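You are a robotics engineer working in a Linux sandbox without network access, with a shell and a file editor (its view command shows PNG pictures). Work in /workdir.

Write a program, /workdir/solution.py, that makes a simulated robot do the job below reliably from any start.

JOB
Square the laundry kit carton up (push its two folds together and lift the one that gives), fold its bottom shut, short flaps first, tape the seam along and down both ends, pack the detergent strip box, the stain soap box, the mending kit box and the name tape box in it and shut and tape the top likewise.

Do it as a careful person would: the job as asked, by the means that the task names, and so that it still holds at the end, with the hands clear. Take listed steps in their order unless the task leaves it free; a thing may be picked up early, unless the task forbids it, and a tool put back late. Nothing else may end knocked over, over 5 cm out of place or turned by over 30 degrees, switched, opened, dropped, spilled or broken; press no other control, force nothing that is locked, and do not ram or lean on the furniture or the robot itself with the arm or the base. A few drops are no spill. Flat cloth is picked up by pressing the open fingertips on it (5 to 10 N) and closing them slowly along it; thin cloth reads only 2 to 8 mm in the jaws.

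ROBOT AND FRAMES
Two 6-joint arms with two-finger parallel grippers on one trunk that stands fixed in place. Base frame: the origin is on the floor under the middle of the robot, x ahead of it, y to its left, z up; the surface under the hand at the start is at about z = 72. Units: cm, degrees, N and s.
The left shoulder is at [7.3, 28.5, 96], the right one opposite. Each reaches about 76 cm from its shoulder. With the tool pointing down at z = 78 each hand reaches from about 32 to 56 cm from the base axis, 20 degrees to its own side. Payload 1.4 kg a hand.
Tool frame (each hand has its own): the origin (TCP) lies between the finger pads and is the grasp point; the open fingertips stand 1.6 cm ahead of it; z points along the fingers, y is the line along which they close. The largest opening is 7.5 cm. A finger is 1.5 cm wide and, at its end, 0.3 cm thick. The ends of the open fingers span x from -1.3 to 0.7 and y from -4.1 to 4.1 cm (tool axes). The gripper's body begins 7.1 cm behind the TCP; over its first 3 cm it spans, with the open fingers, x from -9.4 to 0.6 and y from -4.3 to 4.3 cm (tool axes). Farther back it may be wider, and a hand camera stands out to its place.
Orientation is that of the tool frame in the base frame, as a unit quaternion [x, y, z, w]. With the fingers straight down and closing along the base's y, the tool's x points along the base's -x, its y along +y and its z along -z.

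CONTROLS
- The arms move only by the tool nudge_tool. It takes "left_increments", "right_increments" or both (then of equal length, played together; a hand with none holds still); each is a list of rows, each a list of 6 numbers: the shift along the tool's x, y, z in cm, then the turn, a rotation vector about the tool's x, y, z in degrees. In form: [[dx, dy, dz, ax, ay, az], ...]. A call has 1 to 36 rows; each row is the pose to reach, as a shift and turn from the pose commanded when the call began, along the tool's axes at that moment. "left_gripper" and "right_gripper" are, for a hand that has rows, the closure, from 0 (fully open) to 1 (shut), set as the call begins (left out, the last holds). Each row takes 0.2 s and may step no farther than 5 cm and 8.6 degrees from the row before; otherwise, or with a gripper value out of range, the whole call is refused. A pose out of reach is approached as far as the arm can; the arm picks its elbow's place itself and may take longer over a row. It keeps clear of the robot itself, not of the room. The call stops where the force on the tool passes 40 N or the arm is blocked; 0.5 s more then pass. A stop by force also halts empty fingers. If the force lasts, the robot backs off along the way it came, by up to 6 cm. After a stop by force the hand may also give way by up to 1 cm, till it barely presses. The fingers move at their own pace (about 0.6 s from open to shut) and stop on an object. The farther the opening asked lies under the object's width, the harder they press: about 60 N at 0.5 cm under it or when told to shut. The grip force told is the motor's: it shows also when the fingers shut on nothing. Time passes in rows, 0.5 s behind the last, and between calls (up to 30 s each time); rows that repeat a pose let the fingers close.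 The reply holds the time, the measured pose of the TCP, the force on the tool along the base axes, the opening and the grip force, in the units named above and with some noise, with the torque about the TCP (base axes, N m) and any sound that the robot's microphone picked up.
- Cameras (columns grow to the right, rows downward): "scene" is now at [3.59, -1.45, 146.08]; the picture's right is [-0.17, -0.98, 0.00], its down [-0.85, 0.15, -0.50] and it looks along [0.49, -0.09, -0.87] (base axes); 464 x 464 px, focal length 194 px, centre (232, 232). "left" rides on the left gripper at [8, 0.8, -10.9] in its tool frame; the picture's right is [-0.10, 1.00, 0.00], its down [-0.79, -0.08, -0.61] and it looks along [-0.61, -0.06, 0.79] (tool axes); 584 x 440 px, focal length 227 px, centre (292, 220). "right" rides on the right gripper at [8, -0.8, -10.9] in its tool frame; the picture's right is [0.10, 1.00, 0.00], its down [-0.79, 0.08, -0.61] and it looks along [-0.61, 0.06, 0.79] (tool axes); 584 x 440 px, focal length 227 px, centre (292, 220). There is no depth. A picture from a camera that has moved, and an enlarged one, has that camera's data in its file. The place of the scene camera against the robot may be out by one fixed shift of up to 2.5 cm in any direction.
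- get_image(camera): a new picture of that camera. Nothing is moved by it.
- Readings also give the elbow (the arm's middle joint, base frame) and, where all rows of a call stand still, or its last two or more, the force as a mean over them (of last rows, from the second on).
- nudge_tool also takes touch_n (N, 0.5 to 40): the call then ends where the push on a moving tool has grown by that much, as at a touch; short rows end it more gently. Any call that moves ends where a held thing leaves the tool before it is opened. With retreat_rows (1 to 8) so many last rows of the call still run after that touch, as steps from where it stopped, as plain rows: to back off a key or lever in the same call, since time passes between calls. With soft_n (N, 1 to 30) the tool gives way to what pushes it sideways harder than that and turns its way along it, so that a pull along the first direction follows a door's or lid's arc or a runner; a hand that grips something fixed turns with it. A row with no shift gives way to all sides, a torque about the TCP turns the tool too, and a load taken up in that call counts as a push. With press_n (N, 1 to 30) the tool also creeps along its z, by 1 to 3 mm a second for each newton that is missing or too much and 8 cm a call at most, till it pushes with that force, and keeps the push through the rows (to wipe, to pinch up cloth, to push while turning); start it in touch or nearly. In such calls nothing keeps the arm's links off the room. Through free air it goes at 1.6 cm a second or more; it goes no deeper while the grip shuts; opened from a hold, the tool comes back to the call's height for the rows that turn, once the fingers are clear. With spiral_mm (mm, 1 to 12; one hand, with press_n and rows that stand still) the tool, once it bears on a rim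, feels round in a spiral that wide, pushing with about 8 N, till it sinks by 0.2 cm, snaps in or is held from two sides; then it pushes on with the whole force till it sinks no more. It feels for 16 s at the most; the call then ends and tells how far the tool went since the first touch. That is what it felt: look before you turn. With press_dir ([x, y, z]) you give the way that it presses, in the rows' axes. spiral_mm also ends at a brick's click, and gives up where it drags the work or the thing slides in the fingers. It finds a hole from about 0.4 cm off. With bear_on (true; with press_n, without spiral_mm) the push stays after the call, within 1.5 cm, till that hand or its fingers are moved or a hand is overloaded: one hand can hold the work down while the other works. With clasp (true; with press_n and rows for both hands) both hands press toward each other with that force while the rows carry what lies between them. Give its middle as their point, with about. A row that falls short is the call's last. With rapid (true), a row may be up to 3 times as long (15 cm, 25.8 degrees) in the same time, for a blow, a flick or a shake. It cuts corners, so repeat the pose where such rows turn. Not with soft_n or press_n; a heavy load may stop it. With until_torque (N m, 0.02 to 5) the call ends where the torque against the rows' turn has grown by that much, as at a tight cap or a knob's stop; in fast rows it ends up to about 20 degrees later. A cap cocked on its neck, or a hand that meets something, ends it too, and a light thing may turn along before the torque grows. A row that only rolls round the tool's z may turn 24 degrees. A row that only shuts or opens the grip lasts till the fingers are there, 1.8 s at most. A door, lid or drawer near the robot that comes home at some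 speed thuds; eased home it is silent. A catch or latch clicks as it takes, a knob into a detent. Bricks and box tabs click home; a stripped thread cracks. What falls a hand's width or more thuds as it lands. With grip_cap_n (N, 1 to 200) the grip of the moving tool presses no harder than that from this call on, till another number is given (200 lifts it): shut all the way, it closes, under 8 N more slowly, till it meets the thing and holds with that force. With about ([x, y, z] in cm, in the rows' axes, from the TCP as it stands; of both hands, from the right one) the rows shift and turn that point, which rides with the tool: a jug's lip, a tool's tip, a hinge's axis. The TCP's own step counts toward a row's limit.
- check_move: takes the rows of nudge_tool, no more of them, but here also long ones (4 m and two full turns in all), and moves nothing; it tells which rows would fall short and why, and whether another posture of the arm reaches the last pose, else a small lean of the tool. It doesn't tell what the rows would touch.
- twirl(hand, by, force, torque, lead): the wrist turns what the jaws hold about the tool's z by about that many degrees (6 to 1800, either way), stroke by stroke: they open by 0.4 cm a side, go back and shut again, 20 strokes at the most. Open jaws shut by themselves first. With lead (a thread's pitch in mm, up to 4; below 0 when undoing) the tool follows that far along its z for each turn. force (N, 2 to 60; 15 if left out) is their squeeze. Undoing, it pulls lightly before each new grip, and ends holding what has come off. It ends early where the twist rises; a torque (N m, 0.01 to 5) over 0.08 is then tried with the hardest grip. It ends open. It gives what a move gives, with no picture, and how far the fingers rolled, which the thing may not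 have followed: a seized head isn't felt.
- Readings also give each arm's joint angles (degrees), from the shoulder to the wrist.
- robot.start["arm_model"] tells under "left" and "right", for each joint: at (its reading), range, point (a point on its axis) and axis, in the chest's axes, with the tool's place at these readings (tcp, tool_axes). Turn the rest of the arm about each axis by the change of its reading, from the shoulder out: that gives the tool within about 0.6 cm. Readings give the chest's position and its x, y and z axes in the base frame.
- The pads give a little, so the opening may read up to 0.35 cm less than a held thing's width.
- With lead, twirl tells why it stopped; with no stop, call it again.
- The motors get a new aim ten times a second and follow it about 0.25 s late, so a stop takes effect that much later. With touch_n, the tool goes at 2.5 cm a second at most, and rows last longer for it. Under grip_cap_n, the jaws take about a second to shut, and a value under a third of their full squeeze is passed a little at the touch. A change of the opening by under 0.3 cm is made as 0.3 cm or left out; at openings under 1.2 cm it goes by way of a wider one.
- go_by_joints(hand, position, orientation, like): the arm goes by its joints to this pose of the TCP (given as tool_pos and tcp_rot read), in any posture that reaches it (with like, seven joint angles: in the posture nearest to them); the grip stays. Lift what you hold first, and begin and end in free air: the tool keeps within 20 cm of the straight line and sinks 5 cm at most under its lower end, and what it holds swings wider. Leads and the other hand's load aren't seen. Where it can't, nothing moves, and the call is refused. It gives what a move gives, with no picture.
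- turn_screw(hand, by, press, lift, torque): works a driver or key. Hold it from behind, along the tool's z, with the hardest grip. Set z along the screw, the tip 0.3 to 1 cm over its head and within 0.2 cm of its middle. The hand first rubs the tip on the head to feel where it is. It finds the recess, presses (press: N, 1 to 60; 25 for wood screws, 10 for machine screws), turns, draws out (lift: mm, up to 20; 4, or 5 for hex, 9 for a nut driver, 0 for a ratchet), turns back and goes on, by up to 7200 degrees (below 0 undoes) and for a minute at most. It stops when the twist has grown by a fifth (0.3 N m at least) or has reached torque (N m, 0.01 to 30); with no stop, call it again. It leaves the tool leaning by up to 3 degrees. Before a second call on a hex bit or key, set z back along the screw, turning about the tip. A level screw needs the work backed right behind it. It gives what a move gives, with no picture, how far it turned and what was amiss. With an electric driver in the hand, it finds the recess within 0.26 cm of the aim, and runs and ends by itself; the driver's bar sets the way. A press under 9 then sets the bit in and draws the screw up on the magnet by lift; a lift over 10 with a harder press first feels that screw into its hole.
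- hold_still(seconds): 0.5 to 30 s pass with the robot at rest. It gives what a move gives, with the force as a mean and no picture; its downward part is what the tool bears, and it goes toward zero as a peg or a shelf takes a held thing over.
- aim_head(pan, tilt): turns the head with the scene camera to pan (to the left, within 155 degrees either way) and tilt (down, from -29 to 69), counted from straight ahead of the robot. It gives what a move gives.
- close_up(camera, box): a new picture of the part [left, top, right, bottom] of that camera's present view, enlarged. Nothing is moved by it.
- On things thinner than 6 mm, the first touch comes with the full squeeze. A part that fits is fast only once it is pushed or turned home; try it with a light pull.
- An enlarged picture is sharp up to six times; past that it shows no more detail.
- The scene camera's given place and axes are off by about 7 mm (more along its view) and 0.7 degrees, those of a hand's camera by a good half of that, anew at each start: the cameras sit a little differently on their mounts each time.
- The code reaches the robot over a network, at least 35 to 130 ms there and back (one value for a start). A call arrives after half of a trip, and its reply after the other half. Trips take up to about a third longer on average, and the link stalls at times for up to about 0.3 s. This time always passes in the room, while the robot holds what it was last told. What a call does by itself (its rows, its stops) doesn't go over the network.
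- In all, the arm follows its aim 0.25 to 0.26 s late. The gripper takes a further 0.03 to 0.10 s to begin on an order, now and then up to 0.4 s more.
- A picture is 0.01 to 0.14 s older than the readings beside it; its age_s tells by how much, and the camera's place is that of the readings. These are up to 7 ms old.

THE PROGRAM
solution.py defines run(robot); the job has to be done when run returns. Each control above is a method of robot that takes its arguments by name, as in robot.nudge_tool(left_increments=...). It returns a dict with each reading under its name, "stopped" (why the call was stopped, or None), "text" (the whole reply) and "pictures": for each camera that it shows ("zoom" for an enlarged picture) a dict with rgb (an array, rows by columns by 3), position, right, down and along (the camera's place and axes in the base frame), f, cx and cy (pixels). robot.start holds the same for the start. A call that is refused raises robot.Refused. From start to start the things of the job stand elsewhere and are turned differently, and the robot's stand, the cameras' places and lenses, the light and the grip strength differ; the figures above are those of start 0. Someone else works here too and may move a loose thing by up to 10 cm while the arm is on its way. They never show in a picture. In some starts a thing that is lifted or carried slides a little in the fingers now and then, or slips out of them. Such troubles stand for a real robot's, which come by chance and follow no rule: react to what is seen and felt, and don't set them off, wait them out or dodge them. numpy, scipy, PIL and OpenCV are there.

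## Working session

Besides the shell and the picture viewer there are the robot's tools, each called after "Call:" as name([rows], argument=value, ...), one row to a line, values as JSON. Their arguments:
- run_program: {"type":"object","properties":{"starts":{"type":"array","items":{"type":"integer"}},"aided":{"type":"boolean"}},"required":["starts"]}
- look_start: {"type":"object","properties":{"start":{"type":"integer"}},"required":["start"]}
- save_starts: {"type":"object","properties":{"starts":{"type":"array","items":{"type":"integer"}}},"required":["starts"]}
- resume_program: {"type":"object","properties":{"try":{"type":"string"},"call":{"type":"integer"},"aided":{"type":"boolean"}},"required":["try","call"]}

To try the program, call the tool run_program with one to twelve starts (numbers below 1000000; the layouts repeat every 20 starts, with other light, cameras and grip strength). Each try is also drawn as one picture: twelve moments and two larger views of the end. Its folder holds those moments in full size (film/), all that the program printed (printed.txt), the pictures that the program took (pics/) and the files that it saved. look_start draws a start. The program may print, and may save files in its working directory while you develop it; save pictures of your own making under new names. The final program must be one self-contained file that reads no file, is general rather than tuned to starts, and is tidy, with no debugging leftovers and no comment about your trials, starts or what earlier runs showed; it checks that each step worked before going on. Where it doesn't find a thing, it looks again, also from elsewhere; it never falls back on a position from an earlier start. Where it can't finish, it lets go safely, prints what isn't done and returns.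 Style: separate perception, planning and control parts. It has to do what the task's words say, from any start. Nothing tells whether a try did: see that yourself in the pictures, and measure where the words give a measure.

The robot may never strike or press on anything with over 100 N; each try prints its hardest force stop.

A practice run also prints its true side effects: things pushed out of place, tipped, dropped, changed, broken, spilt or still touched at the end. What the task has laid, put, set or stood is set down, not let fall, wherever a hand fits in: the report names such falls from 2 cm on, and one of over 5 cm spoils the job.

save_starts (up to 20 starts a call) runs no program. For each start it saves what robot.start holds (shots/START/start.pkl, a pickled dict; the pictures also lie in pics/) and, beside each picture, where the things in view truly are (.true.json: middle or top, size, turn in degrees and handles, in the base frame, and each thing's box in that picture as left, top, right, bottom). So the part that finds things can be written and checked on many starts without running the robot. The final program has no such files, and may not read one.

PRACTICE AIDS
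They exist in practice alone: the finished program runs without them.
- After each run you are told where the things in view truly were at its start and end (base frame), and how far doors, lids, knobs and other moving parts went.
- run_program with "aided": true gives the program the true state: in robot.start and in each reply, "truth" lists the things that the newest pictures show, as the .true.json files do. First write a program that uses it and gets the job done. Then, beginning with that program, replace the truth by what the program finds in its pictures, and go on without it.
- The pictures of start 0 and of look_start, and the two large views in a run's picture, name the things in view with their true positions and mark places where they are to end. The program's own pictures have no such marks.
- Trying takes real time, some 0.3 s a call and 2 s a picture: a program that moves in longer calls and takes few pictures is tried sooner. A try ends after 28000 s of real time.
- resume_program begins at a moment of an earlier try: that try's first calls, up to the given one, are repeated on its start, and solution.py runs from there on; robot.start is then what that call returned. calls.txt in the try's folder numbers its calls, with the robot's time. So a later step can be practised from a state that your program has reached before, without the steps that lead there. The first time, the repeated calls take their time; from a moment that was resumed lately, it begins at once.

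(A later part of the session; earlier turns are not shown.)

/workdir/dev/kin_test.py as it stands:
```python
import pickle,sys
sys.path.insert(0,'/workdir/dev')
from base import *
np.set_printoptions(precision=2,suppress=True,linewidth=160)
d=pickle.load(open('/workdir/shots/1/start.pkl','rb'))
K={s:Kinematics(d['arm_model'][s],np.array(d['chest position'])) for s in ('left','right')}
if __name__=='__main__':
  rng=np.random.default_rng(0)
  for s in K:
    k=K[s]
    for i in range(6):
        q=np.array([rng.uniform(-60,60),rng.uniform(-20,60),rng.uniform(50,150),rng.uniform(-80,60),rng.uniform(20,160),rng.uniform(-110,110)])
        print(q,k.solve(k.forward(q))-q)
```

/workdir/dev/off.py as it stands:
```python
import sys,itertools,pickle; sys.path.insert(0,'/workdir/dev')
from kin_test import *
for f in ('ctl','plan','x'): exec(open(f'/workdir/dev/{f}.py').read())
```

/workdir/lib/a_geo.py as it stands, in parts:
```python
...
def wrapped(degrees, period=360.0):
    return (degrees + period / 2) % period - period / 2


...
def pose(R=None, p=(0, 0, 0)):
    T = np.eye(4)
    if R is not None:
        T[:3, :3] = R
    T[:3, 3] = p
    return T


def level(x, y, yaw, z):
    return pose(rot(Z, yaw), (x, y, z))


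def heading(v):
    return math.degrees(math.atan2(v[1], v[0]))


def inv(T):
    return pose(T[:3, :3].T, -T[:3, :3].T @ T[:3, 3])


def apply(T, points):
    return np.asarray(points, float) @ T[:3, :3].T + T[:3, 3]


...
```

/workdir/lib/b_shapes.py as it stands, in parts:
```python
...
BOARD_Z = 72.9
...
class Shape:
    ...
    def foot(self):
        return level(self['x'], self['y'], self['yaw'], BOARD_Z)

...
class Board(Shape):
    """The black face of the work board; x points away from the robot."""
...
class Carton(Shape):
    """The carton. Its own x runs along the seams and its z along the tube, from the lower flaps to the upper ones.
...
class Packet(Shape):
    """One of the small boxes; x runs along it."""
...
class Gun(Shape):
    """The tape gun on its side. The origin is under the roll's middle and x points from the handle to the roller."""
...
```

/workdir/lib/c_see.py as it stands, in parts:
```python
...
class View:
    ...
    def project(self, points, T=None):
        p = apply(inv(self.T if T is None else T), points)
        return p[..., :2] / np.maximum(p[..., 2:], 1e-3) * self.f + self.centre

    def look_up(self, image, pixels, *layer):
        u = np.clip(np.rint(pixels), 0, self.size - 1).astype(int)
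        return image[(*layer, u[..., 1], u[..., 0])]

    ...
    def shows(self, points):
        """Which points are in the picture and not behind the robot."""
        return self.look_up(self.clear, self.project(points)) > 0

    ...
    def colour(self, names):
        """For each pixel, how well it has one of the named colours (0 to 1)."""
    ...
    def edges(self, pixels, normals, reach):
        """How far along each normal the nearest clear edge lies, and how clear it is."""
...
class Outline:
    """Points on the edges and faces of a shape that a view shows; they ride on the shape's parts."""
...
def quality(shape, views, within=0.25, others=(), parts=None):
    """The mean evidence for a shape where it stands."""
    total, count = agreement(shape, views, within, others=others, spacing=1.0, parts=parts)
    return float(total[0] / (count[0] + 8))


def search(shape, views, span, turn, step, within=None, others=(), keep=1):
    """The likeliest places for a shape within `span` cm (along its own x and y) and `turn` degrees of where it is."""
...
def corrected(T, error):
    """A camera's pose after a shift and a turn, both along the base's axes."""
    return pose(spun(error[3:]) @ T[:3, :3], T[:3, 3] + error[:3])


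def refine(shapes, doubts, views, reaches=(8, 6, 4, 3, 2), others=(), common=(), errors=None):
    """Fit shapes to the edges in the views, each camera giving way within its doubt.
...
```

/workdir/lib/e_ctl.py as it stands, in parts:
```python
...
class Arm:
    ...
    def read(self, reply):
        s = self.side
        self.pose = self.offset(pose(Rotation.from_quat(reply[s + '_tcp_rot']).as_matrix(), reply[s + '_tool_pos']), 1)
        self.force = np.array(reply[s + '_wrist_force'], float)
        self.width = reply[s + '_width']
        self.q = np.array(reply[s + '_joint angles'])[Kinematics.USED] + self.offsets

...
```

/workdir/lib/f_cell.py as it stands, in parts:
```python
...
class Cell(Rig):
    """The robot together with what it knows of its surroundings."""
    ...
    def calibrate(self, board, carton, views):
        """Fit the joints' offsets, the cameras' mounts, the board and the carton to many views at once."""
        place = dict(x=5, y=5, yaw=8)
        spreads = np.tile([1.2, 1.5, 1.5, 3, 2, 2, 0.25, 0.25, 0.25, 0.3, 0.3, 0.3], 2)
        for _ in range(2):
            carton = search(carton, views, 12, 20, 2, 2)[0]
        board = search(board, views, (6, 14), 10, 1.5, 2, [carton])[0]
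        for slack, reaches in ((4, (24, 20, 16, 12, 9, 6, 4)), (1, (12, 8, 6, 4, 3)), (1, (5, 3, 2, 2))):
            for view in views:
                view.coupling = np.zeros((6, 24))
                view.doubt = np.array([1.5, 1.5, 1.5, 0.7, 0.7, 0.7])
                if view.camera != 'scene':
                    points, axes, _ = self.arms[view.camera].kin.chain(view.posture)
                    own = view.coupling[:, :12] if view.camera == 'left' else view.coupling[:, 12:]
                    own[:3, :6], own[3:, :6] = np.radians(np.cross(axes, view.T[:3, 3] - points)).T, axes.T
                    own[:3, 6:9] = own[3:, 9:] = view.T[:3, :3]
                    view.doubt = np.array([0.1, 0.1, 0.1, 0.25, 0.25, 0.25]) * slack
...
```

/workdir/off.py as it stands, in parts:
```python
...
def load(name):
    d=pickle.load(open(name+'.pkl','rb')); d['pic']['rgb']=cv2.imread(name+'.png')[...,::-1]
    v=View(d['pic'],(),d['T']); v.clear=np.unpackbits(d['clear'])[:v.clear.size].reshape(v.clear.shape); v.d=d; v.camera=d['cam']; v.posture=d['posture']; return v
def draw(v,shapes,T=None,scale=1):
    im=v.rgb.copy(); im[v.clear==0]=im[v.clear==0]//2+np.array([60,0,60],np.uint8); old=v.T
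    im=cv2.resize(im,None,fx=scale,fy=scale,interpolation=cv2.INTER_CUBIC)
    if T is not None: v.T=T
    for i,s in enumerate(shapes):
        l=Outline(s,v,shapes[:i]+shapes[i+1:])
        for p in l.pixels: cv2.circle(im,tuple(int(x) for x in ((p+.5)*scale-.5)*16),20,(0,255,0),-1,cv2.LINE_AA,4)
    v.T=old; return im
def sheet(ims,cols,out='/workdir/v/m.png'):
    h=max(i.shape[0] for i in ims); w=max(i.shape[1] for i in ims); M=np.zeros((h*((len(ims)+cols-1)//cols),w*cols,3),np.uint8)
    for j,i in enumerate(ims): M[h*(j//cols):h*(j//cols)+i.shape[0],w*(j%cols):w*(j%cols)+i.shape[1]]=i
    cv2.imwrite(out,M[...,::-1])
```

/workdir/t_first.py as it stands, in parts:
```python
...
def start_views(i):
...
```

Call:
run_program(starts=[24,29,36], aided=true)

```text
start 24: the program ran to its end; ended at 61 s after 25 calls; force stops 0; side effects: none; picture: runs/067_start24/film.png
truly, at the start (base frame, cm): laundry kit carton middle [39.4, -11.1, 73.1], turned -87.0 degrees; detergent strip box middle [50.8, 8.8, 74.3], turned 100.0 degrees; laundry kit carton inside top [35.0, -11.3, 80.7], turned -87.0 degrees; stain soap box middle [48.2, 23.4, 74.4], turned -94.0 degrees; mending kit box middle [31.5, 13.5, 74.0], turned 153.0 degrees; name tape box middle [29.4, 22.9, 74.1], turned 175.0 degrees; laundry kit carton left bottom flap middle [30.8, -7.9, 73.7], turned to 0.0 degrees (shut 90.0, open 0.0); laundry kit carton front bottom flap middle [30.6, -11.5, 73.1], turned to 0.0 degrees (shut 90.0, open 0.0); laundry kit carton left wall middle [39.3, -7.6, 73.7], turned to 2.0 degrees (shut 90.0, open 0.0); laundry kit carton back bottom flap middle [31.2, -26.4, 74.0], turned to 0.0 degrees (shut 90.0, open 0.0); black work board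 middle [40.8, -19.5, 72.4], turned -87.0 degrees; laundry kit carton back wall middle [40.1, -26.0, 74.0], turned to 178.0 degrees (shut 90.0, open 0.0); laundry kit carton left top flap middle [47.8, -7.2, 73.7], turned to 0.0 degrees (shut 90.0, open 0.0); laundry kit carton front top flap middle [48.3, -10.7, 73.1], turned to 0.0 degrees (shut 90.0, open 0.0); laundry kit carton right wall middle [40.2, -29.6, 73.3], turned to 2.0 degrees (shut 90.0, open 0.0); laundry kit carton back top flap middle [49.0, -25.7, 74.0], turned to 0.0 degrees (shut 90.0, open 0.0)
truly, at the end (base frame, cm): laundry kit carton middle [39.4, -11.1, 73.1], turned -87.0 degrees; detergent strip box middle [50.8, 8.8, 74.3], turned 100.0 degrees; laundry kit carton inside top [35.0, -11.3, 80.7], turned -87.0 degrees; stain soap box middle [48.2, 23.4, 74.4], turned -94.0 degrees; mending kit box middle [31.5, 13.5, 74.0], turned 153.0 degrees; name tape box middle [29.4, 22.9, 74.1], turned 175.0 degrees; laundry kit carton left wall middle [39.3, -7.6, 73.7], turned to 2.0 degrees (shut 90.0, open 0.0); laundry kit carton left bottom flap middle [30.8, -7.9, 73.7], turned to 0.0 degrees (shut 90.0, open 0.0); laundry kit carton left top flap middle [47.8, -7.2, 73.7], turned to 0.0 degrees (shut 90.0, open 0.0); red tape gun middle [42.6, -52.4, 75.8], turned 3.0 degrees; laundry kit carton front bottom flap middle [30.6, -11.5, 73.1], turned to 0.0 degrees (shut 90.0, open 0.0); laundry kit carton front top flap middle [48.3, -10.7, 73.1], turned to 0.0 degrees (shut 90.0, open 0.0); laundry kit carton right bottom flap middle [31.7, -29.9, 73.3], turned to -0.0 degrees (shut 90.0, open 0.0); laundry kit carton back bottom flap middle [31.2, -26.4, 74.0], turned to 0.0 degrees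 (shut 90.0, open 0.0); black work board middle [40.8, -19.5, 72.4], turned -87.0 degrees; laundry kit carton right wall middle [40.2, -29.6, 73.3], turned to 2.0 degrees (shut 90.0, open 0.0)
truly, parts that move: laundry kit carton left bottom flap turns from 90 (shut) to 0 (open) degrees: 0 at the start, 0 to 0 on the way, 0 at the end; laundry kit carton front bottom flap turns from 90 (shut) to 0 (open) degrees: 0 at the start, 0 to 0 on the way, 0 at the end; laundry kit carton left wall turns from 90 (shut) to 0 (open) degrees: 2 at the start, 2 to 2 on the way, 2 at the end; laundry kit carton back bottom flap turns from 90 (shut) to 0 (open) degrees: 0 at the start, 0 to 0 on the way, 0 at the end; laundry kit carton back wall turns from 90 (shut) to 0 (open) degrees: 178 at the start, 178 to 178 on the way, 178 at the end; laundry kit carton left top flap turns from 90 (shut) to 0 (open) degrees: 0 at the start, 0 to 0 on the way, 0 at the end; laundry kit carton front top flap turns from 90 (shut) to 0 (open) degrees: 0 at the start, 0 to 0 on the way, 0 at the end; laundry kit carton right wall turns from 90 (shut) to 0 (open) degrees: 2 at the start, 2 to 2 on the way, 2 at the end
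56.25331974029541
board [-0.73 -0.25 -1.06] [array([-0.08,  0.19,  0.89, -0.13, -0.91, -1.47]), array([-1.24, -0.49,  0.19,  2.11, -1.29,  0.59])] [-0.4   0.77 -0.45 -0.12  0.37  0.09]
q [0.85 0.86 0.85 0.86 0.82 0.81 0.84 0.84 0.82 0.8  0.89] [0.74 0.71 0.68 0.7  0.61 0.59 0.73 0.8  0.77 0.6  0.66]
== MARK survey 22 53.2
[-0.01 -0.09  0.13]
[-0.06  0.01 -0.03] 59.7
[-0.17 -0.1  -0.04]
[-0.08 -0.05 -0.06] 60.5
[-0.14  0.02 -0.18]

start 29: the program ran to its end; ended at 58 s after 26 calls; force stops 0; side effects: none; picture: runs/067_start29/film.png
truly, at the start (base frame, cm): detergent strip box middle [61.3, -19.2, 74.3], turned -7.0 degrees; laundry kit carton inside top [32.6, -18.3, 80.7], turned -135.0 degrees; stain soap box middle [55.6, 2.4, 74.4], turned -75.0 degrees; mending kit box middle [40.7, -3.8, 74.0], turned 131.0 degrees; name tape box middle [45.0, 4.0, 74.1], turned -138.0 degrees; laundry kit carton back wall middle [25.2, -32.1, 74.0], turned to 178.0 degrees (shut 90.0, open 0.0); black work board middle [30.5, -28.2, 72.4], turned -135.0 degrees; laundry kit carton left bottom flap middle [32.3, -13.0, 73.7], turned to 0.0 degrees (shut 90.0, open 0.0); laundry kit carton back bottom flap middle [18.9, -25.8, 74.0], turned to 0.0 degrees (shut 90.0, open 0.0); laundry kit carton back top flap middle [31.5, -38.3, 74.0], turned to 0.0 degrees (shut 90.0, open 0.0); laundry kit carton left wall middle [38.3, -19.0, 73.7], turned to 2.0 degrees (shut 90.0, open 0.0); laundry kit carton front bottom flap middle [29.5, -15.2, 73.1], turned to 0.0 degrees (shut 90.0, open 0.0); laundry kit carton front top flap middle [42.1, -27.7, 73.1], turned to 0.0 degrees (shut 90.0, open 0.0); laundry kit carton left top flap middle [44.3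, -25.0, 73.7], turned to 0.0 degrees (shut 90.0, open 0.0); carton leaflet middle [50.9, -55.4, 85.3], turned -144.0 degrees; red tape gun middle [7.5, -51.8, 75.8], turned -45.0 degrees
truly, at the end (base frame, cm): laundry kit carton middle [35.8, -21.4, 73.1], turned -135.0 degrees; detergent strip box middle [61.3, -19.2, 74.3], turned -7.0 degrees; laundry kit carton inside top [32.6, -18.3, 80.7], turned -135.0 degrees; stain soap box middle [55.6, 2.4, 74.4], turned -75.0 degrees; mending kit box middle [40.7, -3.8, 74.0], turned 131.0 degrees; name tape box middle [45.0, 4.0, 74.1], turned -138.0 degrees; red tape gun middle [7.5, -51.8, 75.8], turned -45.0 degrees; laundry kit carton right top flap middle [28.7, -40.5, 73.3], turned to -0.0 degrees (shut 90.0, open 0.0); laundry kit carton right wall middle [22.7, -34.6, 73.3], turned to 2.0 degrees (shut 90.0, open 0.0); laundry kit carton back top flap middle [31.5, -38.3, 74.0], turned to 0.0 degrees (shut 90.0, open 0.0); laundry kit carton back wall middle [25.2, -32.1, 74.0], turned to 178.0 degrees (shut 90.0, open 0.0); laundry kit carton left bottom flap middle [32.3, -13.0, 73.7], turned to 0.0 degrees (shut 90.0, open 0.0); laundry kit carton back bottom flap middle [18.9, -25.8, 74.0], turned to 0.0 degrees (shut 90.0, open 0.0); laundry kit carton left wall middle [38.3, -19.0, 73.7], turned to 2.0 degrees (shut 90.0, open 0.0); laundry kit carton front bottom flap middle [29.5, -15.2, 73.1], turned to 0.0 degrees (shut 90.0, open 0.0); black work board middle [30.5, -28.2, 72.4], turned -135.0 degrees
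truly, parts that move: laundry kit carton back wall turns from 90 (shut) to 0 (open) degrees: 178 at the start, 178 to 178 on the way, 178 at the end; laundry kit carton left bottom flap turns from 90 (shut) to 0 (open) degrees: 0 at the start, 0 to 0 on the way, 0 at the end; laundry kit carton back bottom flap turns from 90 (shut) to 0 (open) degrees: 0 at the start, 0 to 0 on the way, 0 at the end; laundry kit carton back top flap turns from 90 (shut) to 0 (open) degrees: 0 at the start, 0 to 0 on the way, 0 at the end; laundry kit carton left wall turns from 90 (shut) to 0 (open) degrees: 2 at the start, 2 to 2 on the way, 2 at the end; laundry kit carton front bottom flap turns from 90 (shut) to 0 (open) degrees: 0 at the start, 0 to 0 on the way, 0 at the end; laundry kit carton front top flap turns from 90 (shut) to 0 (open) degrees: 0 at the start, 0 to 0 on the way, 0 at the end; laundry kit carton left top flap turns from 90 (shut) to 0 (open) degrees: 0 at the start, 0 to 0 on the way, 0 at the end
53.120375633239746
board [ 0.46 -0.12  0.6 ] [array([-0.81, -0.01,  0.65, -0.05, -0.19, -3.85]), array([ 0.56,  0.79, -0.24, -2.09,  1.5 ,  1.76])] [0.09 0.95 0.05 0.04 0.29 0.48]
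q [0.88 0.86 0.91 0.88 0.77 0.85 0.87 0.84 0.81 0.75 0.86] [0.72 0.69 0.76 0.68 0.68 0.68 0.71 0.67 0.73 0.61 0.77]
== MARK survey 23 50.6
[-0.11 -0.05  0.03]
[-0.14 -0.05 -0.04] 56.4
[ 0.16 -0.07 -0.22]
[ 0.07 -0.05 -0.08] 57.2
[ 0.06  0.02 -0.13]

start 36: the program ran to its end; ended at 46 s after 24 calls; force stops 0; side effects: none; picture: runs/067_start36/film.png
truly, at the start (base frame, cm): laundry kit carton middle [38.6, -5.7, 73.1], turned -73.0 degrees; detergent strip box middle [50.6, 13.1, 74.3], turned -179.0 degrees; laundry kit carton inside top [34.3, -6.9, 80.7], turned -73.0 degrees; stain soap box middle [44.6, 23.1, 74.4], turned 128.0 degrees; mending kit box middle [30.4, 25.0, 74.0], turned 115.0 degrees; name tape box middle [29.9, 12.9, 74.1], turned -91.0 degrees; laundry kit carton left bottom flap middle [29.5, -4.7, 73.7], turned to 0.0 degrees (shut 90.0, open 0.0); laundry kit carton front bottom flap middle [30.1, -8.2, 73.1], turned to 0.0 degrees (shut 90.0, open 0.0); laundry kit carton left wall middle [37.6, -2.3, 73.7], turned to 2.0 degrees (shut 90.0, open 0.0); black work board middle [36.7, -17.0, 72.4], turned -88.0 degrees; laundry kit carton back bottom flap middle [34.4, -22.6, 74.0], turned to 0.0 degrees (shut 90.0, open 0.0); laundry kit carton left top flap middle [45.7, 0.2, 73.7], turned to 0.0 degrees (shut 90.0, open 0.0); laundry kit carton back wall middle [42.9, -20.0, 74.0], turned to 178.0 degrees (shut 90.0, open 0.0); laundry kit carton front top flap middle [47.1, -3.1, 73.1], turned to 0.0 degrees (shut 90.0, open 0.0); laundry kit carton right bottom flap middle [35.8, -25.8, 73.3], turned to -0.0 degrees (shut 90.0, open 0.0); laundry kit carton back top flap middle [51.4, -17.5,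 74.0], turned to 0.0 degrees (shut 90.0, open 0.0)
truly, at the end (base frame, cm): laundry kit carton middle [38.6, -5.7, 73.1], turned -73.0 degrees; detergent strip box middle [50.6, 13.1, 74.3], turned -179.0 degrees; laundry kit carton inside top [34.3, -6.9, 80.7], turned -73.0 degrees; stain soap box middle [44.6, 23.1, 74.4], turned 128.0 degrees; mending kit box middle [30.4, 25.0, 74.0], turned 115.0 degrees; name tape box middle [29.9, 12.9, 74.1], turned -91.0 degrees; laundry kit carton left wall middle [37.6, -2.3, 73.7], turned to 2.0 degrees (shut 90.0, open 0.0); laundry kit carton left bottom flap middle [29.5, -4.7, 73.7], turned to 0.0 degrees (shut 90.0, open 0.0); red tape gun middle [38.0, -49.9, 75.8], turned 2.0 degrees; laundry kit carton left top flap middle [45.7, 0.2, 73.7], turned to 0.0 degrees (shut 90.0, open 0.0); laundry kit carton front bottom flap middle [30.1, -8.2, 73.1], turned to 0.0 degrees (shut 90.0, open 0.0); laundry kit carton front top flap middle [47.1, -3.1, 73.1], turned to 0.0 degrees (shut 90.0, open 0.0); laundry kit carton right bottom flap middle [35.8, -25.8, 73.3], turned to -0.0 degrees (shut 90.0, open 0.0); laundry kit carton back bottom flap middle [34.4, -22.6, 74.0], turned to 0.0 degrees (shut 90.0, open 0.0); black work board middle [36.7, -17.0, 72.4], turned -88.0 degrees; laundry kit carton right wall middle [43.9, -23.4, 73.3], turned to 2.0 degrees (shut 90.0, open 0.0)
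truly, parts that move: laundry kit carton left bottom flap turns from 90 (shut) to 0 (open) degrees: 0 at the start, 0 to 0 on the way, 0 at the end; laundry kit carton front bottom flap turns from 90 (shut) to 0 (open) degrees: 0 at the start, 0 to 0 on the way, 0 at the end; laundry kit carton left wall turns from 90 (shut) to 0 (open) degrees: 2 at the start, 2 to 2 on the way, 2 at the end; laundry kit carton back bottom flap turns from 90 (shut) to 0 (open) degrees: 0 at the start, 0 to 0 on the way, 0 at the end; laundry kit carton left top flap turns from 90 (shut) to 0 (open) degrees: 0 at the start, 0 to 0 on the way, 0 at the end; laundry kit carton back wall turns from 90 (shut) to 0 (open) degrees: 178 at the start, 178 to 178 on the way, 178 at the end; laundry kit carton front top flap turns from 90 (shut) to 0 (open) degrees: 0 at the start, 0 to 0 on the way, 0 at the end; laundry kit carton right bottom flap turns from 90 (shut) to 0 (open) degrees: -0 at the start, -0 to -0 on the way, -0 at the end
44.79530119895935
board [0.13 7.5  0.28] [array([-1.  ,  0.61, -0.47,  0.57,  0.33,  1.73]), array([ 0.21, -0.96,  1.13, -2.11, -0.77, -0.97])] [ 0.38  0.42 -0.27  0.09 -0.02  0.58]
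q [0.86 0.87 0.86 0.83 0.88 0.87 0.84 0.86 0.9  0.8  0.9 ] [0.54 0.56 0.58 0.72 0.58 0.67 0.73 0.64 0.62 0.41 0.62]
== MARK survey 21 38.9
[0.09 0.02 0.01]
[ 0.01 -0.09  0.02] 44.9
[ 0.01 -0.19 -0.05]
[ 0.03 -0.15 -0.04] 45.7
[ 0.09 -0.16 -0.1 ]
```

```bash
cd /workdir; python3 - <<'E'
s=open('lib/f_cell.py').read()
s=s.replace("""        board = search(board, views, (6, 14), 10, 1.5, 2, [carton])[0]
        for slack, reaches in ((4, (24, 20, 16, 12, 9, 6, 4)), (1, (12, 8, 6, 4, 3)), (1, (5, 3, 2, 2))):
""","""        board = search(board, views, (6, 8), 10, 1.5, 2, [carton])[0]
        for slack, reaches in ((4, (24, 20, 16, 12, 9, 6, 4)), (1, (12, 8, 6, 4, 3)), (1, (5, 3, 2, 2))):
            if slack == 1:
                board = search(board, views, (0, 20), 0, 0.5, 0.5, [carton])[0]
""")
open('lib/f_cell.py','w').write(s)
E
cat > t_things.py <<'E'
exec(open('/workdir/off.py').read())
exec(open('t_first.py').read().split('if __name__')[0].split('\n',1)[1])
def surveyed(run):
    i=int(run.split('start')[1])
    class R: start=pickle.load(open(f'shots/{i}/start.pkl','rb'))
    g=Cell(R); V=[load(f[:-4]) for f in sorted(glob.glob(f'runs/{run}/v*.png')) if '/v000' not in f][:11]
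    d=V[-1].d; g.board,g.carton=g.calibrate(Board(**d['board']),Carton(stance='lying',**{**d['carton'][0],'spread':2}),V)
    return g,V,start_views(i)[1]
if __name__=='__main__':
  ims=[]
  for run in ('067_start24','067_start29','067_start36'):
    g,V,T=surveyed(run); b=T['black work board']; G=g.board.foot@inv(level(*b['centre'][:2],b['yaw']+90,BOARD_Z)); print(run,G[:2,3]); S=[]
    t=time.time(); B=g.board
    gun=search(Gun(*apply(B.foot,[3,-30,0])[:2],B['yaw']),V,(12,14),40,1.5)[0]; gun=search(gun,V,1.5,6,.5)[0]
    (gun,),_,_=refine([gun],[dict(x=1,y=1,yaw=4)],V,(4,3,2)); print('gun',apply(inv(B.foot),gun.foot[:3,3]),gun['yaw']-B['yaw'],quality(gun,V),time.time()-t); S.append(gun)
    for n in Packet.KINDS:
        t=time.time(); p=search(Packet(*apply(B.foot,[2,24,0])[:2],B['yaw'],n),V[-3:],(22,24),90,1.2)[0]
        (p,),_,_=refine([p],[dict(x=1,y=1,yaw=6)],V,(6,4,3,2)); S.append(p)
        print(n,p.foot[:2,3]-apply(G,T[n]['centre'])[:2],round(wrapped(p['yaw']-T[n]['yaw']-heading(G[:,0]),180),1),round(quality(p,V[-3:]),2),round(time.time()-t,1))
    ims+=[draw(V[4],S,scale=1.5)[:400],draw(V[9],S,scale=1.5)[:400]]
  sheet(ims,2)
E
python3 t_things.py
```

```text
067_start24 [-0.36  0.5 ]
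gun [  4.18 -31.92   0.  ] 1.3878198946021367 0.7821044072747868 1.6051101684570312
detergent strip box [-0.38  0.25] 0.7 0.65 0.6
stain soap box [-0.47  0.13] -0.4 0.49 0.6
mending kit box [-0.21  0.08] 0.1 0.77 0.5
name tape box [-0.41 -0.63] 1.5 0.41 0.5
067_start29 [ 0.16 -0.44]
gun [  3.99 -31.98   0.  ] 2.644736058776452 0.6624945796515843 1.08115816116333
detergent strip box [0.26 0.11] -0.1 0.67 0.5
stain soap box [ 0.24 -0.01] -0.3 0.4 0.4
mending kit box [ 0.36 -0.05] -0.8 0.45 0.4
name tape box [ 0.51 -0.07] -0.2 0.56 0.4
067_start36 [0.33 0.35]
gun [  4.03 -32.32   0.  ] 0.3687996850582249 0.8130630211335939 1.2038860321044922
detergent strip box [-0.2  -0.04] 0.8 0.83 0.6
stain soap box [-0.2  -0.23] 0.0 0.45 0.6
mending kit box [-0.2  -0.12] -0.0 0.67 0.5
name tape box [-0.15 -0.11] 0.2 0.82 0.6
```

View /workdir/v/m.png

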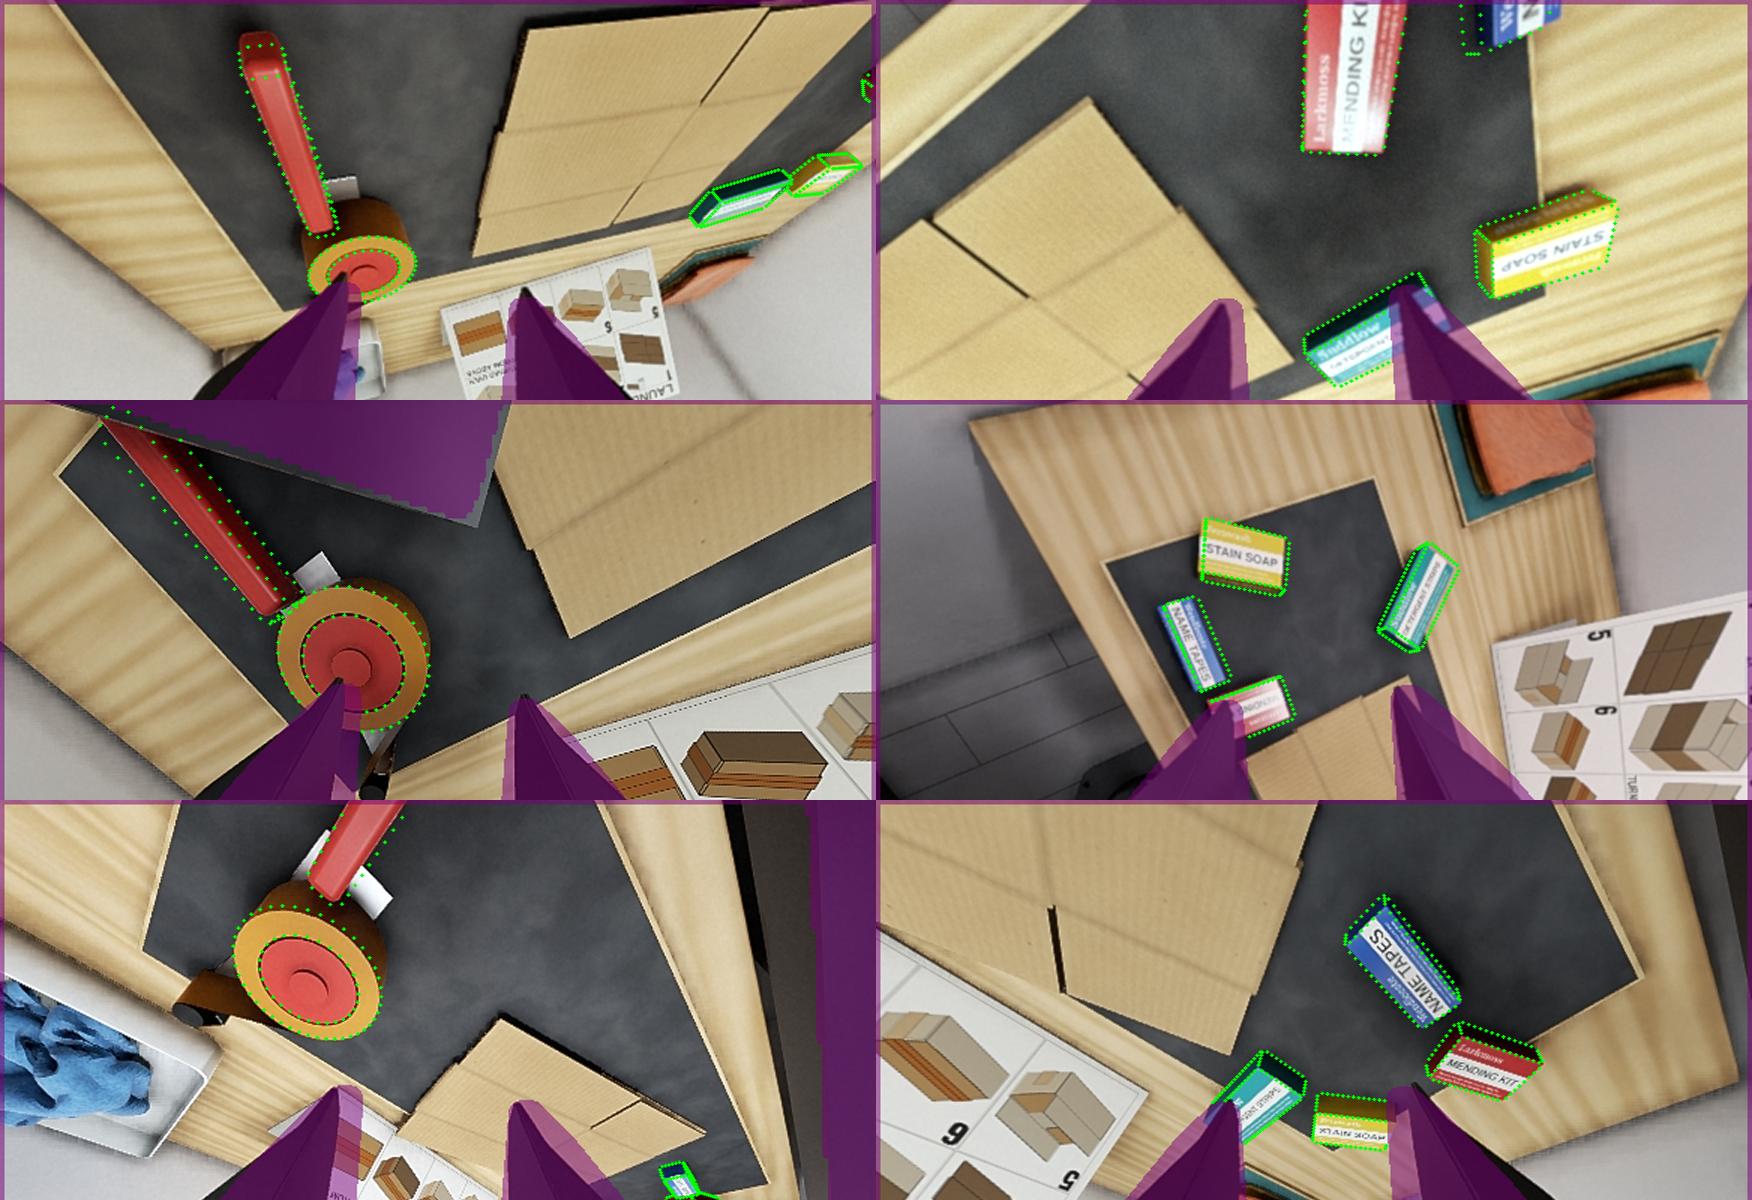

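```bash
cd /workdir; cat > t_gun.py <<'E'
exec(open('t_things.py').read().split("if __name__=='__main__':\n  ims")[0])
dim=dict(hl=6.4,hw=1.1,hh=1.2,r0=5.5,r1=3.7)
class G2(Gun):
    def parts(self):
        T=np.array([self.foot@pose(p=[self['u'],self['v'],self['w']]),self.foot@pose(p=[0,0,self['z0']]),self.foot@pose(p=[0,0,self['z1']])])
        return T,np.array([[dim['hl'],dim['hw'],dim['hh']],[3.9,3.9,2.4],[.1,.1,.1]])
    def rings(self): return [(1,2.45,dim['r0']),(2,2.5,dim['r1'])]
S=[]
for run in ('067_start24','067_start29','067_start36'):
    g,V,T=surveyed(run); B=g.board; S.append([G2(*apply(B.foot,[4,-32.1,0])[:2],B['yaw'],u=-12.1,v=-2.45,w=2.9,z0=2.9,z1=2.9),V,B])
for it in range(4):
  acc={}
  for s in S:
    V=s[1]; (gun,),_,err=refine([s[0],s[2]][:1],[dict(x=1,y=1,u=.5,v=.5,w=.3,z0=.3,z1=.3)],V,(4,3,2)); s[0]=gun
    if it==3: print(apply(inv(s[2].foot),gun.foot[:3,3]),{k:round(float(x),2) for k,x in gun.values.items()})
    for v,e in zip(V,err):
        T0=v.T; v.T=corrected(T0,e); l=Outline(gun,v)
        if len(l.points):
            off,cl=v.edges(l.pixels,l.normals,4); Tp=gun.parts()[0][l.edge[:,0].astype(int)]
            for j in np.where(cl>.5)[0]:
                i=int(l.edge[j,0]); ds=[(('hl','hw','hh')[k],Tp[j,:3,k]*np.sign(l.edge[j,7+k])) for k in range(3) if l.edge[j,7+k]] if i==0 else [(f'r{i-1}',l.out[j])]
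                for key,d in ds:
                    gg=(v.project(l.points[j]+.1*d)-l.pixels[j])@l.normals[j]/.1
                    if gg>3: acc.setdefault(key,[]).append(off[j]/gg)
        v.T=T0
  for k in acc: dim[k]+=.7*float(np.median(acc[k]))
print(dim)
# colours of the packets' faces
H={n:[] for n in Packet.KINDS}
for i in range(40):
    V,T=start_views(i)
    for n in Packet.KINDS:
        if n not in T: continue
        v=V[0]; p=search(Packet(*T[n]['centre'][:2],T[n]['yaw'],n),[v],2.5,0,.4)[0]; h=p.half
        for face,pts in (('top',[[a*h[0],b*h[1]*.9,h[2]] for a in (-.8,-.4,0,.4,.8) for b in (-1,1)]),):
            P=apply(p.middle,pts); ok=v.shows(P)
            if ok.sum()>7: v.colour(('card',)); H[n].append([np.median(v.look_up((c+60)%360-60 if k==0 else c,v.project(P[ok]))) for k,c in enumerate(v.cache['hsv'])]+[quality(p,[v],.4)])
for n,a in H.items(): print(n,len(a),np.percentile(a,[3,15,50,85,97],axis=0).T.round(2).tolist())
E
python3 t_gun.py
```

```text
[  4.19 -31.95   0.  ] {'x': 45.34, 'y': -51.55, 'yaw': 1.93, 'u': -12.4, 'v': -2.75, 'w': 2.83, 'z0': 2.75, 'z1': 2.72}
[  3.97 -31.88   0.  ] {'x': 11.48, 'y': -53.88, 'yaw': -44.4, 'u': -12.26, 'v': -2.9, 'w': 2.81, 'z0': 3.03, 'z1': 3.0}
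[  4.1  -32.29   0.  ] {'x': 42.45, 'y': -48.6, 'yaw': 2.23, 'u': -12.48, 'v': -2.19, 'w': 3.23, 'z0': 2.83, 'z1': 2.81}
{'hl': 6.427063174783254, 'hw': 1.1460948659016201, 'hh': 1.3134667655536532, 'r0': 5.441864810272116, 'r1': 3.79176940164194}
detergent strip box 15 [[152.02, 178.27, 182.96, 183.91, 184.48], [0.3, 0.37, 0.51, 0.55, 0.58], [0.5, 0.51, 0.59, 0.61, 0.69], [0.45, 0.71, 0.8, 0.83, 0.84]]
stain soap box 16 [[44.47, 45.98, 49.32, 51.07, 79.34], [0.21, 0.41, 0.52, 0.6, 0.62], [0.62, 0.65, 0.74, 0.85, 0.88], [0.1, 0.25, 0.51, 0.74, 0.75]]
mending kit box 18 [[0.01, 0.32, 0.63, 1.33, 4.3], [0.16, 0.39, 0.52, 0.65, 0.67], [0.43, 0.48, 0.64, 0.69, 0.73], [0.27, 0.53, 0.74, 0.79, 0.82]]
name tape box 14 [[211.05, 218.35, 219.99, 221.47, 222.3], [0.21, 0.4, 0.47, 0.55, 0.62], [0.45, 0.55, 0.6, 0.66, 0.69], [0.32, 0.48, 0.71, 0.83, 0.83]]
```

```bash
cd /workdir; for r in 042 043 044 045 046 047 048 049 050 051; do echo "-- $r $(grep -h -A6 '^def run' runs/${r}_start*/solution.py 2>/dev/null | tail -n +3 | tr '\n' ' ' | cut -c1-150)"; grep -h '^>>' runs/${r}_start*/printed.txt | sed -E 's/ C\[[^]]*\] ex\[[^]]*\] ey\[[^]]*\]//; s/ FL .*//; s/ [LR]w=[0-9]+//g; s/>> //' | tr '\n' '|' | cut -c1-520; echo; done
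```

```text
-- 042     g.resume('041_start18',28)     S,H=standing(g); print(H)     g.move(right=shifted(R.aim,[-3,-14,2]))     fold_short(g,S,H)     S,_=standing(g) 
45 Lb=23 Rb=28|90 Lb=84 Rb=73|140 Lb=118 Rb=130|off Lb=70 Rb=78|(45, 5.3) Bb=7 Fb=9 Lb=70 Rb=78|(88, 5) Bb=8 Fb=8 Lb=70 Rb=78|(100, 5) Bb=9 Fb=6 Lb=70 Rb=78|(112, 5) Bb=8 Fb=7 Lb=71 Rb=78|held Bb=8 Fb=7 Lb=71 Rb=78|off Lb=70 Rb=78|later Lb=70 Rb=78|

-- 043     g.resume('042_start18',35)     S,H=standing(g)     crease_short(g,S,H)     S,_=standing(g)     fold_long(g,S,H,20) 
(110, 5.5) Lb=103 Rb=78|(125, 5.8) Lb=116 Rb=78|(138, 6) Lb=127 Rb=78|(150, 6) Lb=129 Rb=78|off Bt=2 Lb=76 Rb=78|(110, 5.5) Ft=2 Lb=76 Rb=118|(125, 5.8) Ft=2 Lb=76 Rb=138|(138, 6) Ft=2 Lb=78 Rb=146|(150, 6) Ft=2 Lb=90 Rb=155|off Lb=76 Rb=102|(45, 5.3) Bb=12 Fb=13 Lb=77 Rb=95|(88, 5) Bb=11 Bt=2 Fb=12 Lb=77 Rb=95|(100, 5) Bb=11 Bt=2 Fb=12 Lb=77 Rb=95|(112, 5) Bb=12 Bt=2 Fb=13 Lb=77 Rb=94|held Bb=13 Bt=2 Fb=14 Lb=78 Rb=94|off Lb=76 Rb=94|

-- 044     g.resume('042_start18',35)     S,H=standing(g)     def tip(k,phi,r,up=0):         lean=np.interp(phi,[0,90,140],[42,20,8]); s,c=math.sin(math.radi
in Lb=73 Rb=78|held 30 Lb=73 Rb=78|off Lb=82 Rb=78|later Lb=82 Rb=78|in Lb=82 Rb=78|held 90 Lb=83 Rb=78|off Lb=76 Rb=90|later Lb=74 Rb=91|in Lb=74 Rb=87|held 240 Lb=73 Rb=83|off Lb=70 Rb=83|later Lb=70 Rb=84|

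-- 045     g.resume('042_start18',35)     S,H=standing(g)     def tip(k,phi,r,up=0):         lean=np.interp(phi,[0,90,140],[42,27,20]); s,c=math.sin(math.rad
in Lb=119 Rb=124|held 30 Lb=120 Rb=124|off Bt=2 Lb=72 Rb=78|later Bt=2 Lb=72 Rb=78|in Bt=2 Lb=120 Rb=124|held 180 Bt=2 Lb=120 Rb=126|off Bt=2 Lb=72 Rb=78|later Bt=2 Lb=72 Rb=78|

-- 046     g.resume('041_start18',28)     S,H=standing(g)     shut_short(g,S,H)     S,_=standing(g)     shut_long(g,S,H) 
4 Bt=2 Lb=16 Rb=12|6 Lb=26 Rb=17|7 Bt=2 Lb=28 Rb=26|8 Bt=2 Lb=29 Rb=27|off Bt=2 Lb=29 Rb=27|(45, 5.3) Ft=2 Lb=14 Rb=11|(88, 5) Bt=-9 Ft=4 Lb=14 Rb=10|(100, 5) Bb=-2 Bt=-13 Ft=8 Lb=14 Rb=10|(112, 5) Bb=-2 Bt=-16 Ft=10 Lb=13 Rb=10|off Lb=13 Rb=10|8 Bb=-11 Bt=4 Lb=96 Rb=10|18 Bt=4 Lb=113 Rb=10|gun Bt=3 Lb=114|

-- 047     g.resume('042_start18',35)     S,H=standing(g)     push_short(g,S,H)     S,_=standing(g)     shut_long(g,S,H) 
-2 Lb=119 Rb=78|-3.5 Lb=126 Rb=78|-4.6 Lb=122 Rb=78|-5.2 Lb=126 Rb=78|off Lb=66 Rb=78|-2 Lb=66 Rb=111|-3.5 Lb=73 Rb=126|-4.6 Bt=2 Lb=90 Rb=140|-5.2 Bt=2 Lb=98 Rb=142|off Lb=74 Rb=87|(45, 5.3) Bb=8 Fb=11 Lb=74 Rb=82|(88, 5) Bb=10 Fb=9 Lb=74 Rb=82|(100, 5) Bb=11 Fb=9 Ft=2 Lb=74 Rb=82|(112, 5) Bb=12 Fb=8 Ft=3 Lb=74 Rb=82|off Lb=74 Rb=82|8 Bb=-2 Bt=5 Lb=100 Rb=82|18 Bb=-2 Bt=3 Lb=114 Rb=82|gun Bb=-2 Bt=3 Lb=115 Rb=82|

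-- 048     g.resume('042_start18',35)     S,H=standing(g)     if push_short(g,S,H)<85: return     S,_=standing(g)     shut_long(g,S,H) 
in Lb=128 Rb=134|(8.2, -3.7, 3, 19, 3) Bt=2 Lb=133 Rb=144|(8.9, -3.7, 3, 19, 4) Bt=2 Lb=138 Rb=152|(9.3, -3.7, 3, 19, 5) Bt=2 Lb=139 Rb=159|off Bt=2 Lb=81 Rb=90|

-- 049     g.resume('042_start18',35)     S,H=standing(g)     if push_short(g,S,H)<80: return     S,_=standing(g)     if not shut_long(g,S,H): return 
in Lb=128 Rb=134|(8.2, -4.2, 3.3, 16, 3) Bt=2 Lb=141 Rb=147|(8.9, -4.8, 3.5, 13, 4) Lb=150 Rb=162|(9.3, -5.0, 3.5, 12, 5) Lb=152 Rb=163|held Lb=154 Rb=163|off Lb=106 Rb=107|(45, 5.3) Bb=14 Fb=30 Ft=4 Lb=102 Rb=103|(88, 5) Fb=54 Ft=15 Lb=99 Rb=100|(100, 5) Fb=39 Ft=6 Lb=93 Rb=99|(112, 5) Fb=37 Ft=6 Lb=93 Rb=99|off Fb=35 Ft=4 Lb=93 Rb=99|8 Bt=2 Fb=76 Ft=3 Lb=93 Rb=99|18 Bt=2 Fb=90 Ft=3 Lb=95 Rb=99|gun Bt=2 Fb=90 Ft=3 Lb=95 Rb=99|

-- 050     g.resume('049_start18',41)     S,H=standing(g)     S,_=standing(g)     if not shut_long(g,S,H): return     S,_=standing(g) 
(9.2, 5.4, 20, 5, 5) Bb=5 Fb=6 Lb=102 Rb=102|(8.3, 4.7, 20, 6, 6) Bb=12 Fb=14 Lb=101 Rb=101|(7.0, 4.4, 24, 5, 6) Bb=16 Bt=2 Fb=16 Lb=101 Rb=101|(5, 4.2, 32, 3, 5) Bb=15 Bt=2 Fb=16 Lb=101 Rb=101|(2.9, 0.6, 46, 0, 6) Bb=12 Fb=13 Ft=2 Lb=98 Rb=99|(2.9, 0.3, 46, 0, 12) Bb=17 Fb=21 Ft=4 Lb=96 Rb=99|

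-- 051     g.resume('049_start18',41)     S,H=standing(g)     S,_=standing(g)     if not shut_long(g,S,H): return     S,_=standing(g) 
(9.3, 6.1, 26) True 43 Lb=106 Rb=107|(8.3, 5.7, 26) True 44 Fb=2 Lb=106 Rb=106|(7.3, 5.3, 28) True 45 Bb=7 Fb=8 Lb=103 Rb=103|(6.0, 4.9, 32) False 47 Bb=14 Fb=17 Lb=102 Rb=102|(4.6, 4.2, 38) True 48 Bb=38 Fb=40 Lb=102 Rb=101|(3.4, 2.8, 44) False 50 Bb=57 Fb=61 Lb=100 Rb=100|90 Bb=80 Bt=2 Fb=84 Lb=99 Rb=99|90 Bb=90 Bt=3 Fb=90 Lb=98 Rb=99|off Bb=53 Bt=2 Fb=53 Lb=98 Rb=99|8 Bb=90 Bt=2 Fb=81 Lb=98 Rb=99|18 Bb=91 Bt=2 Fb=85 Lb=98 Rb=99|gun Bb=91 Bt=2 Fb=86 Lb=98 Rb=99|
```

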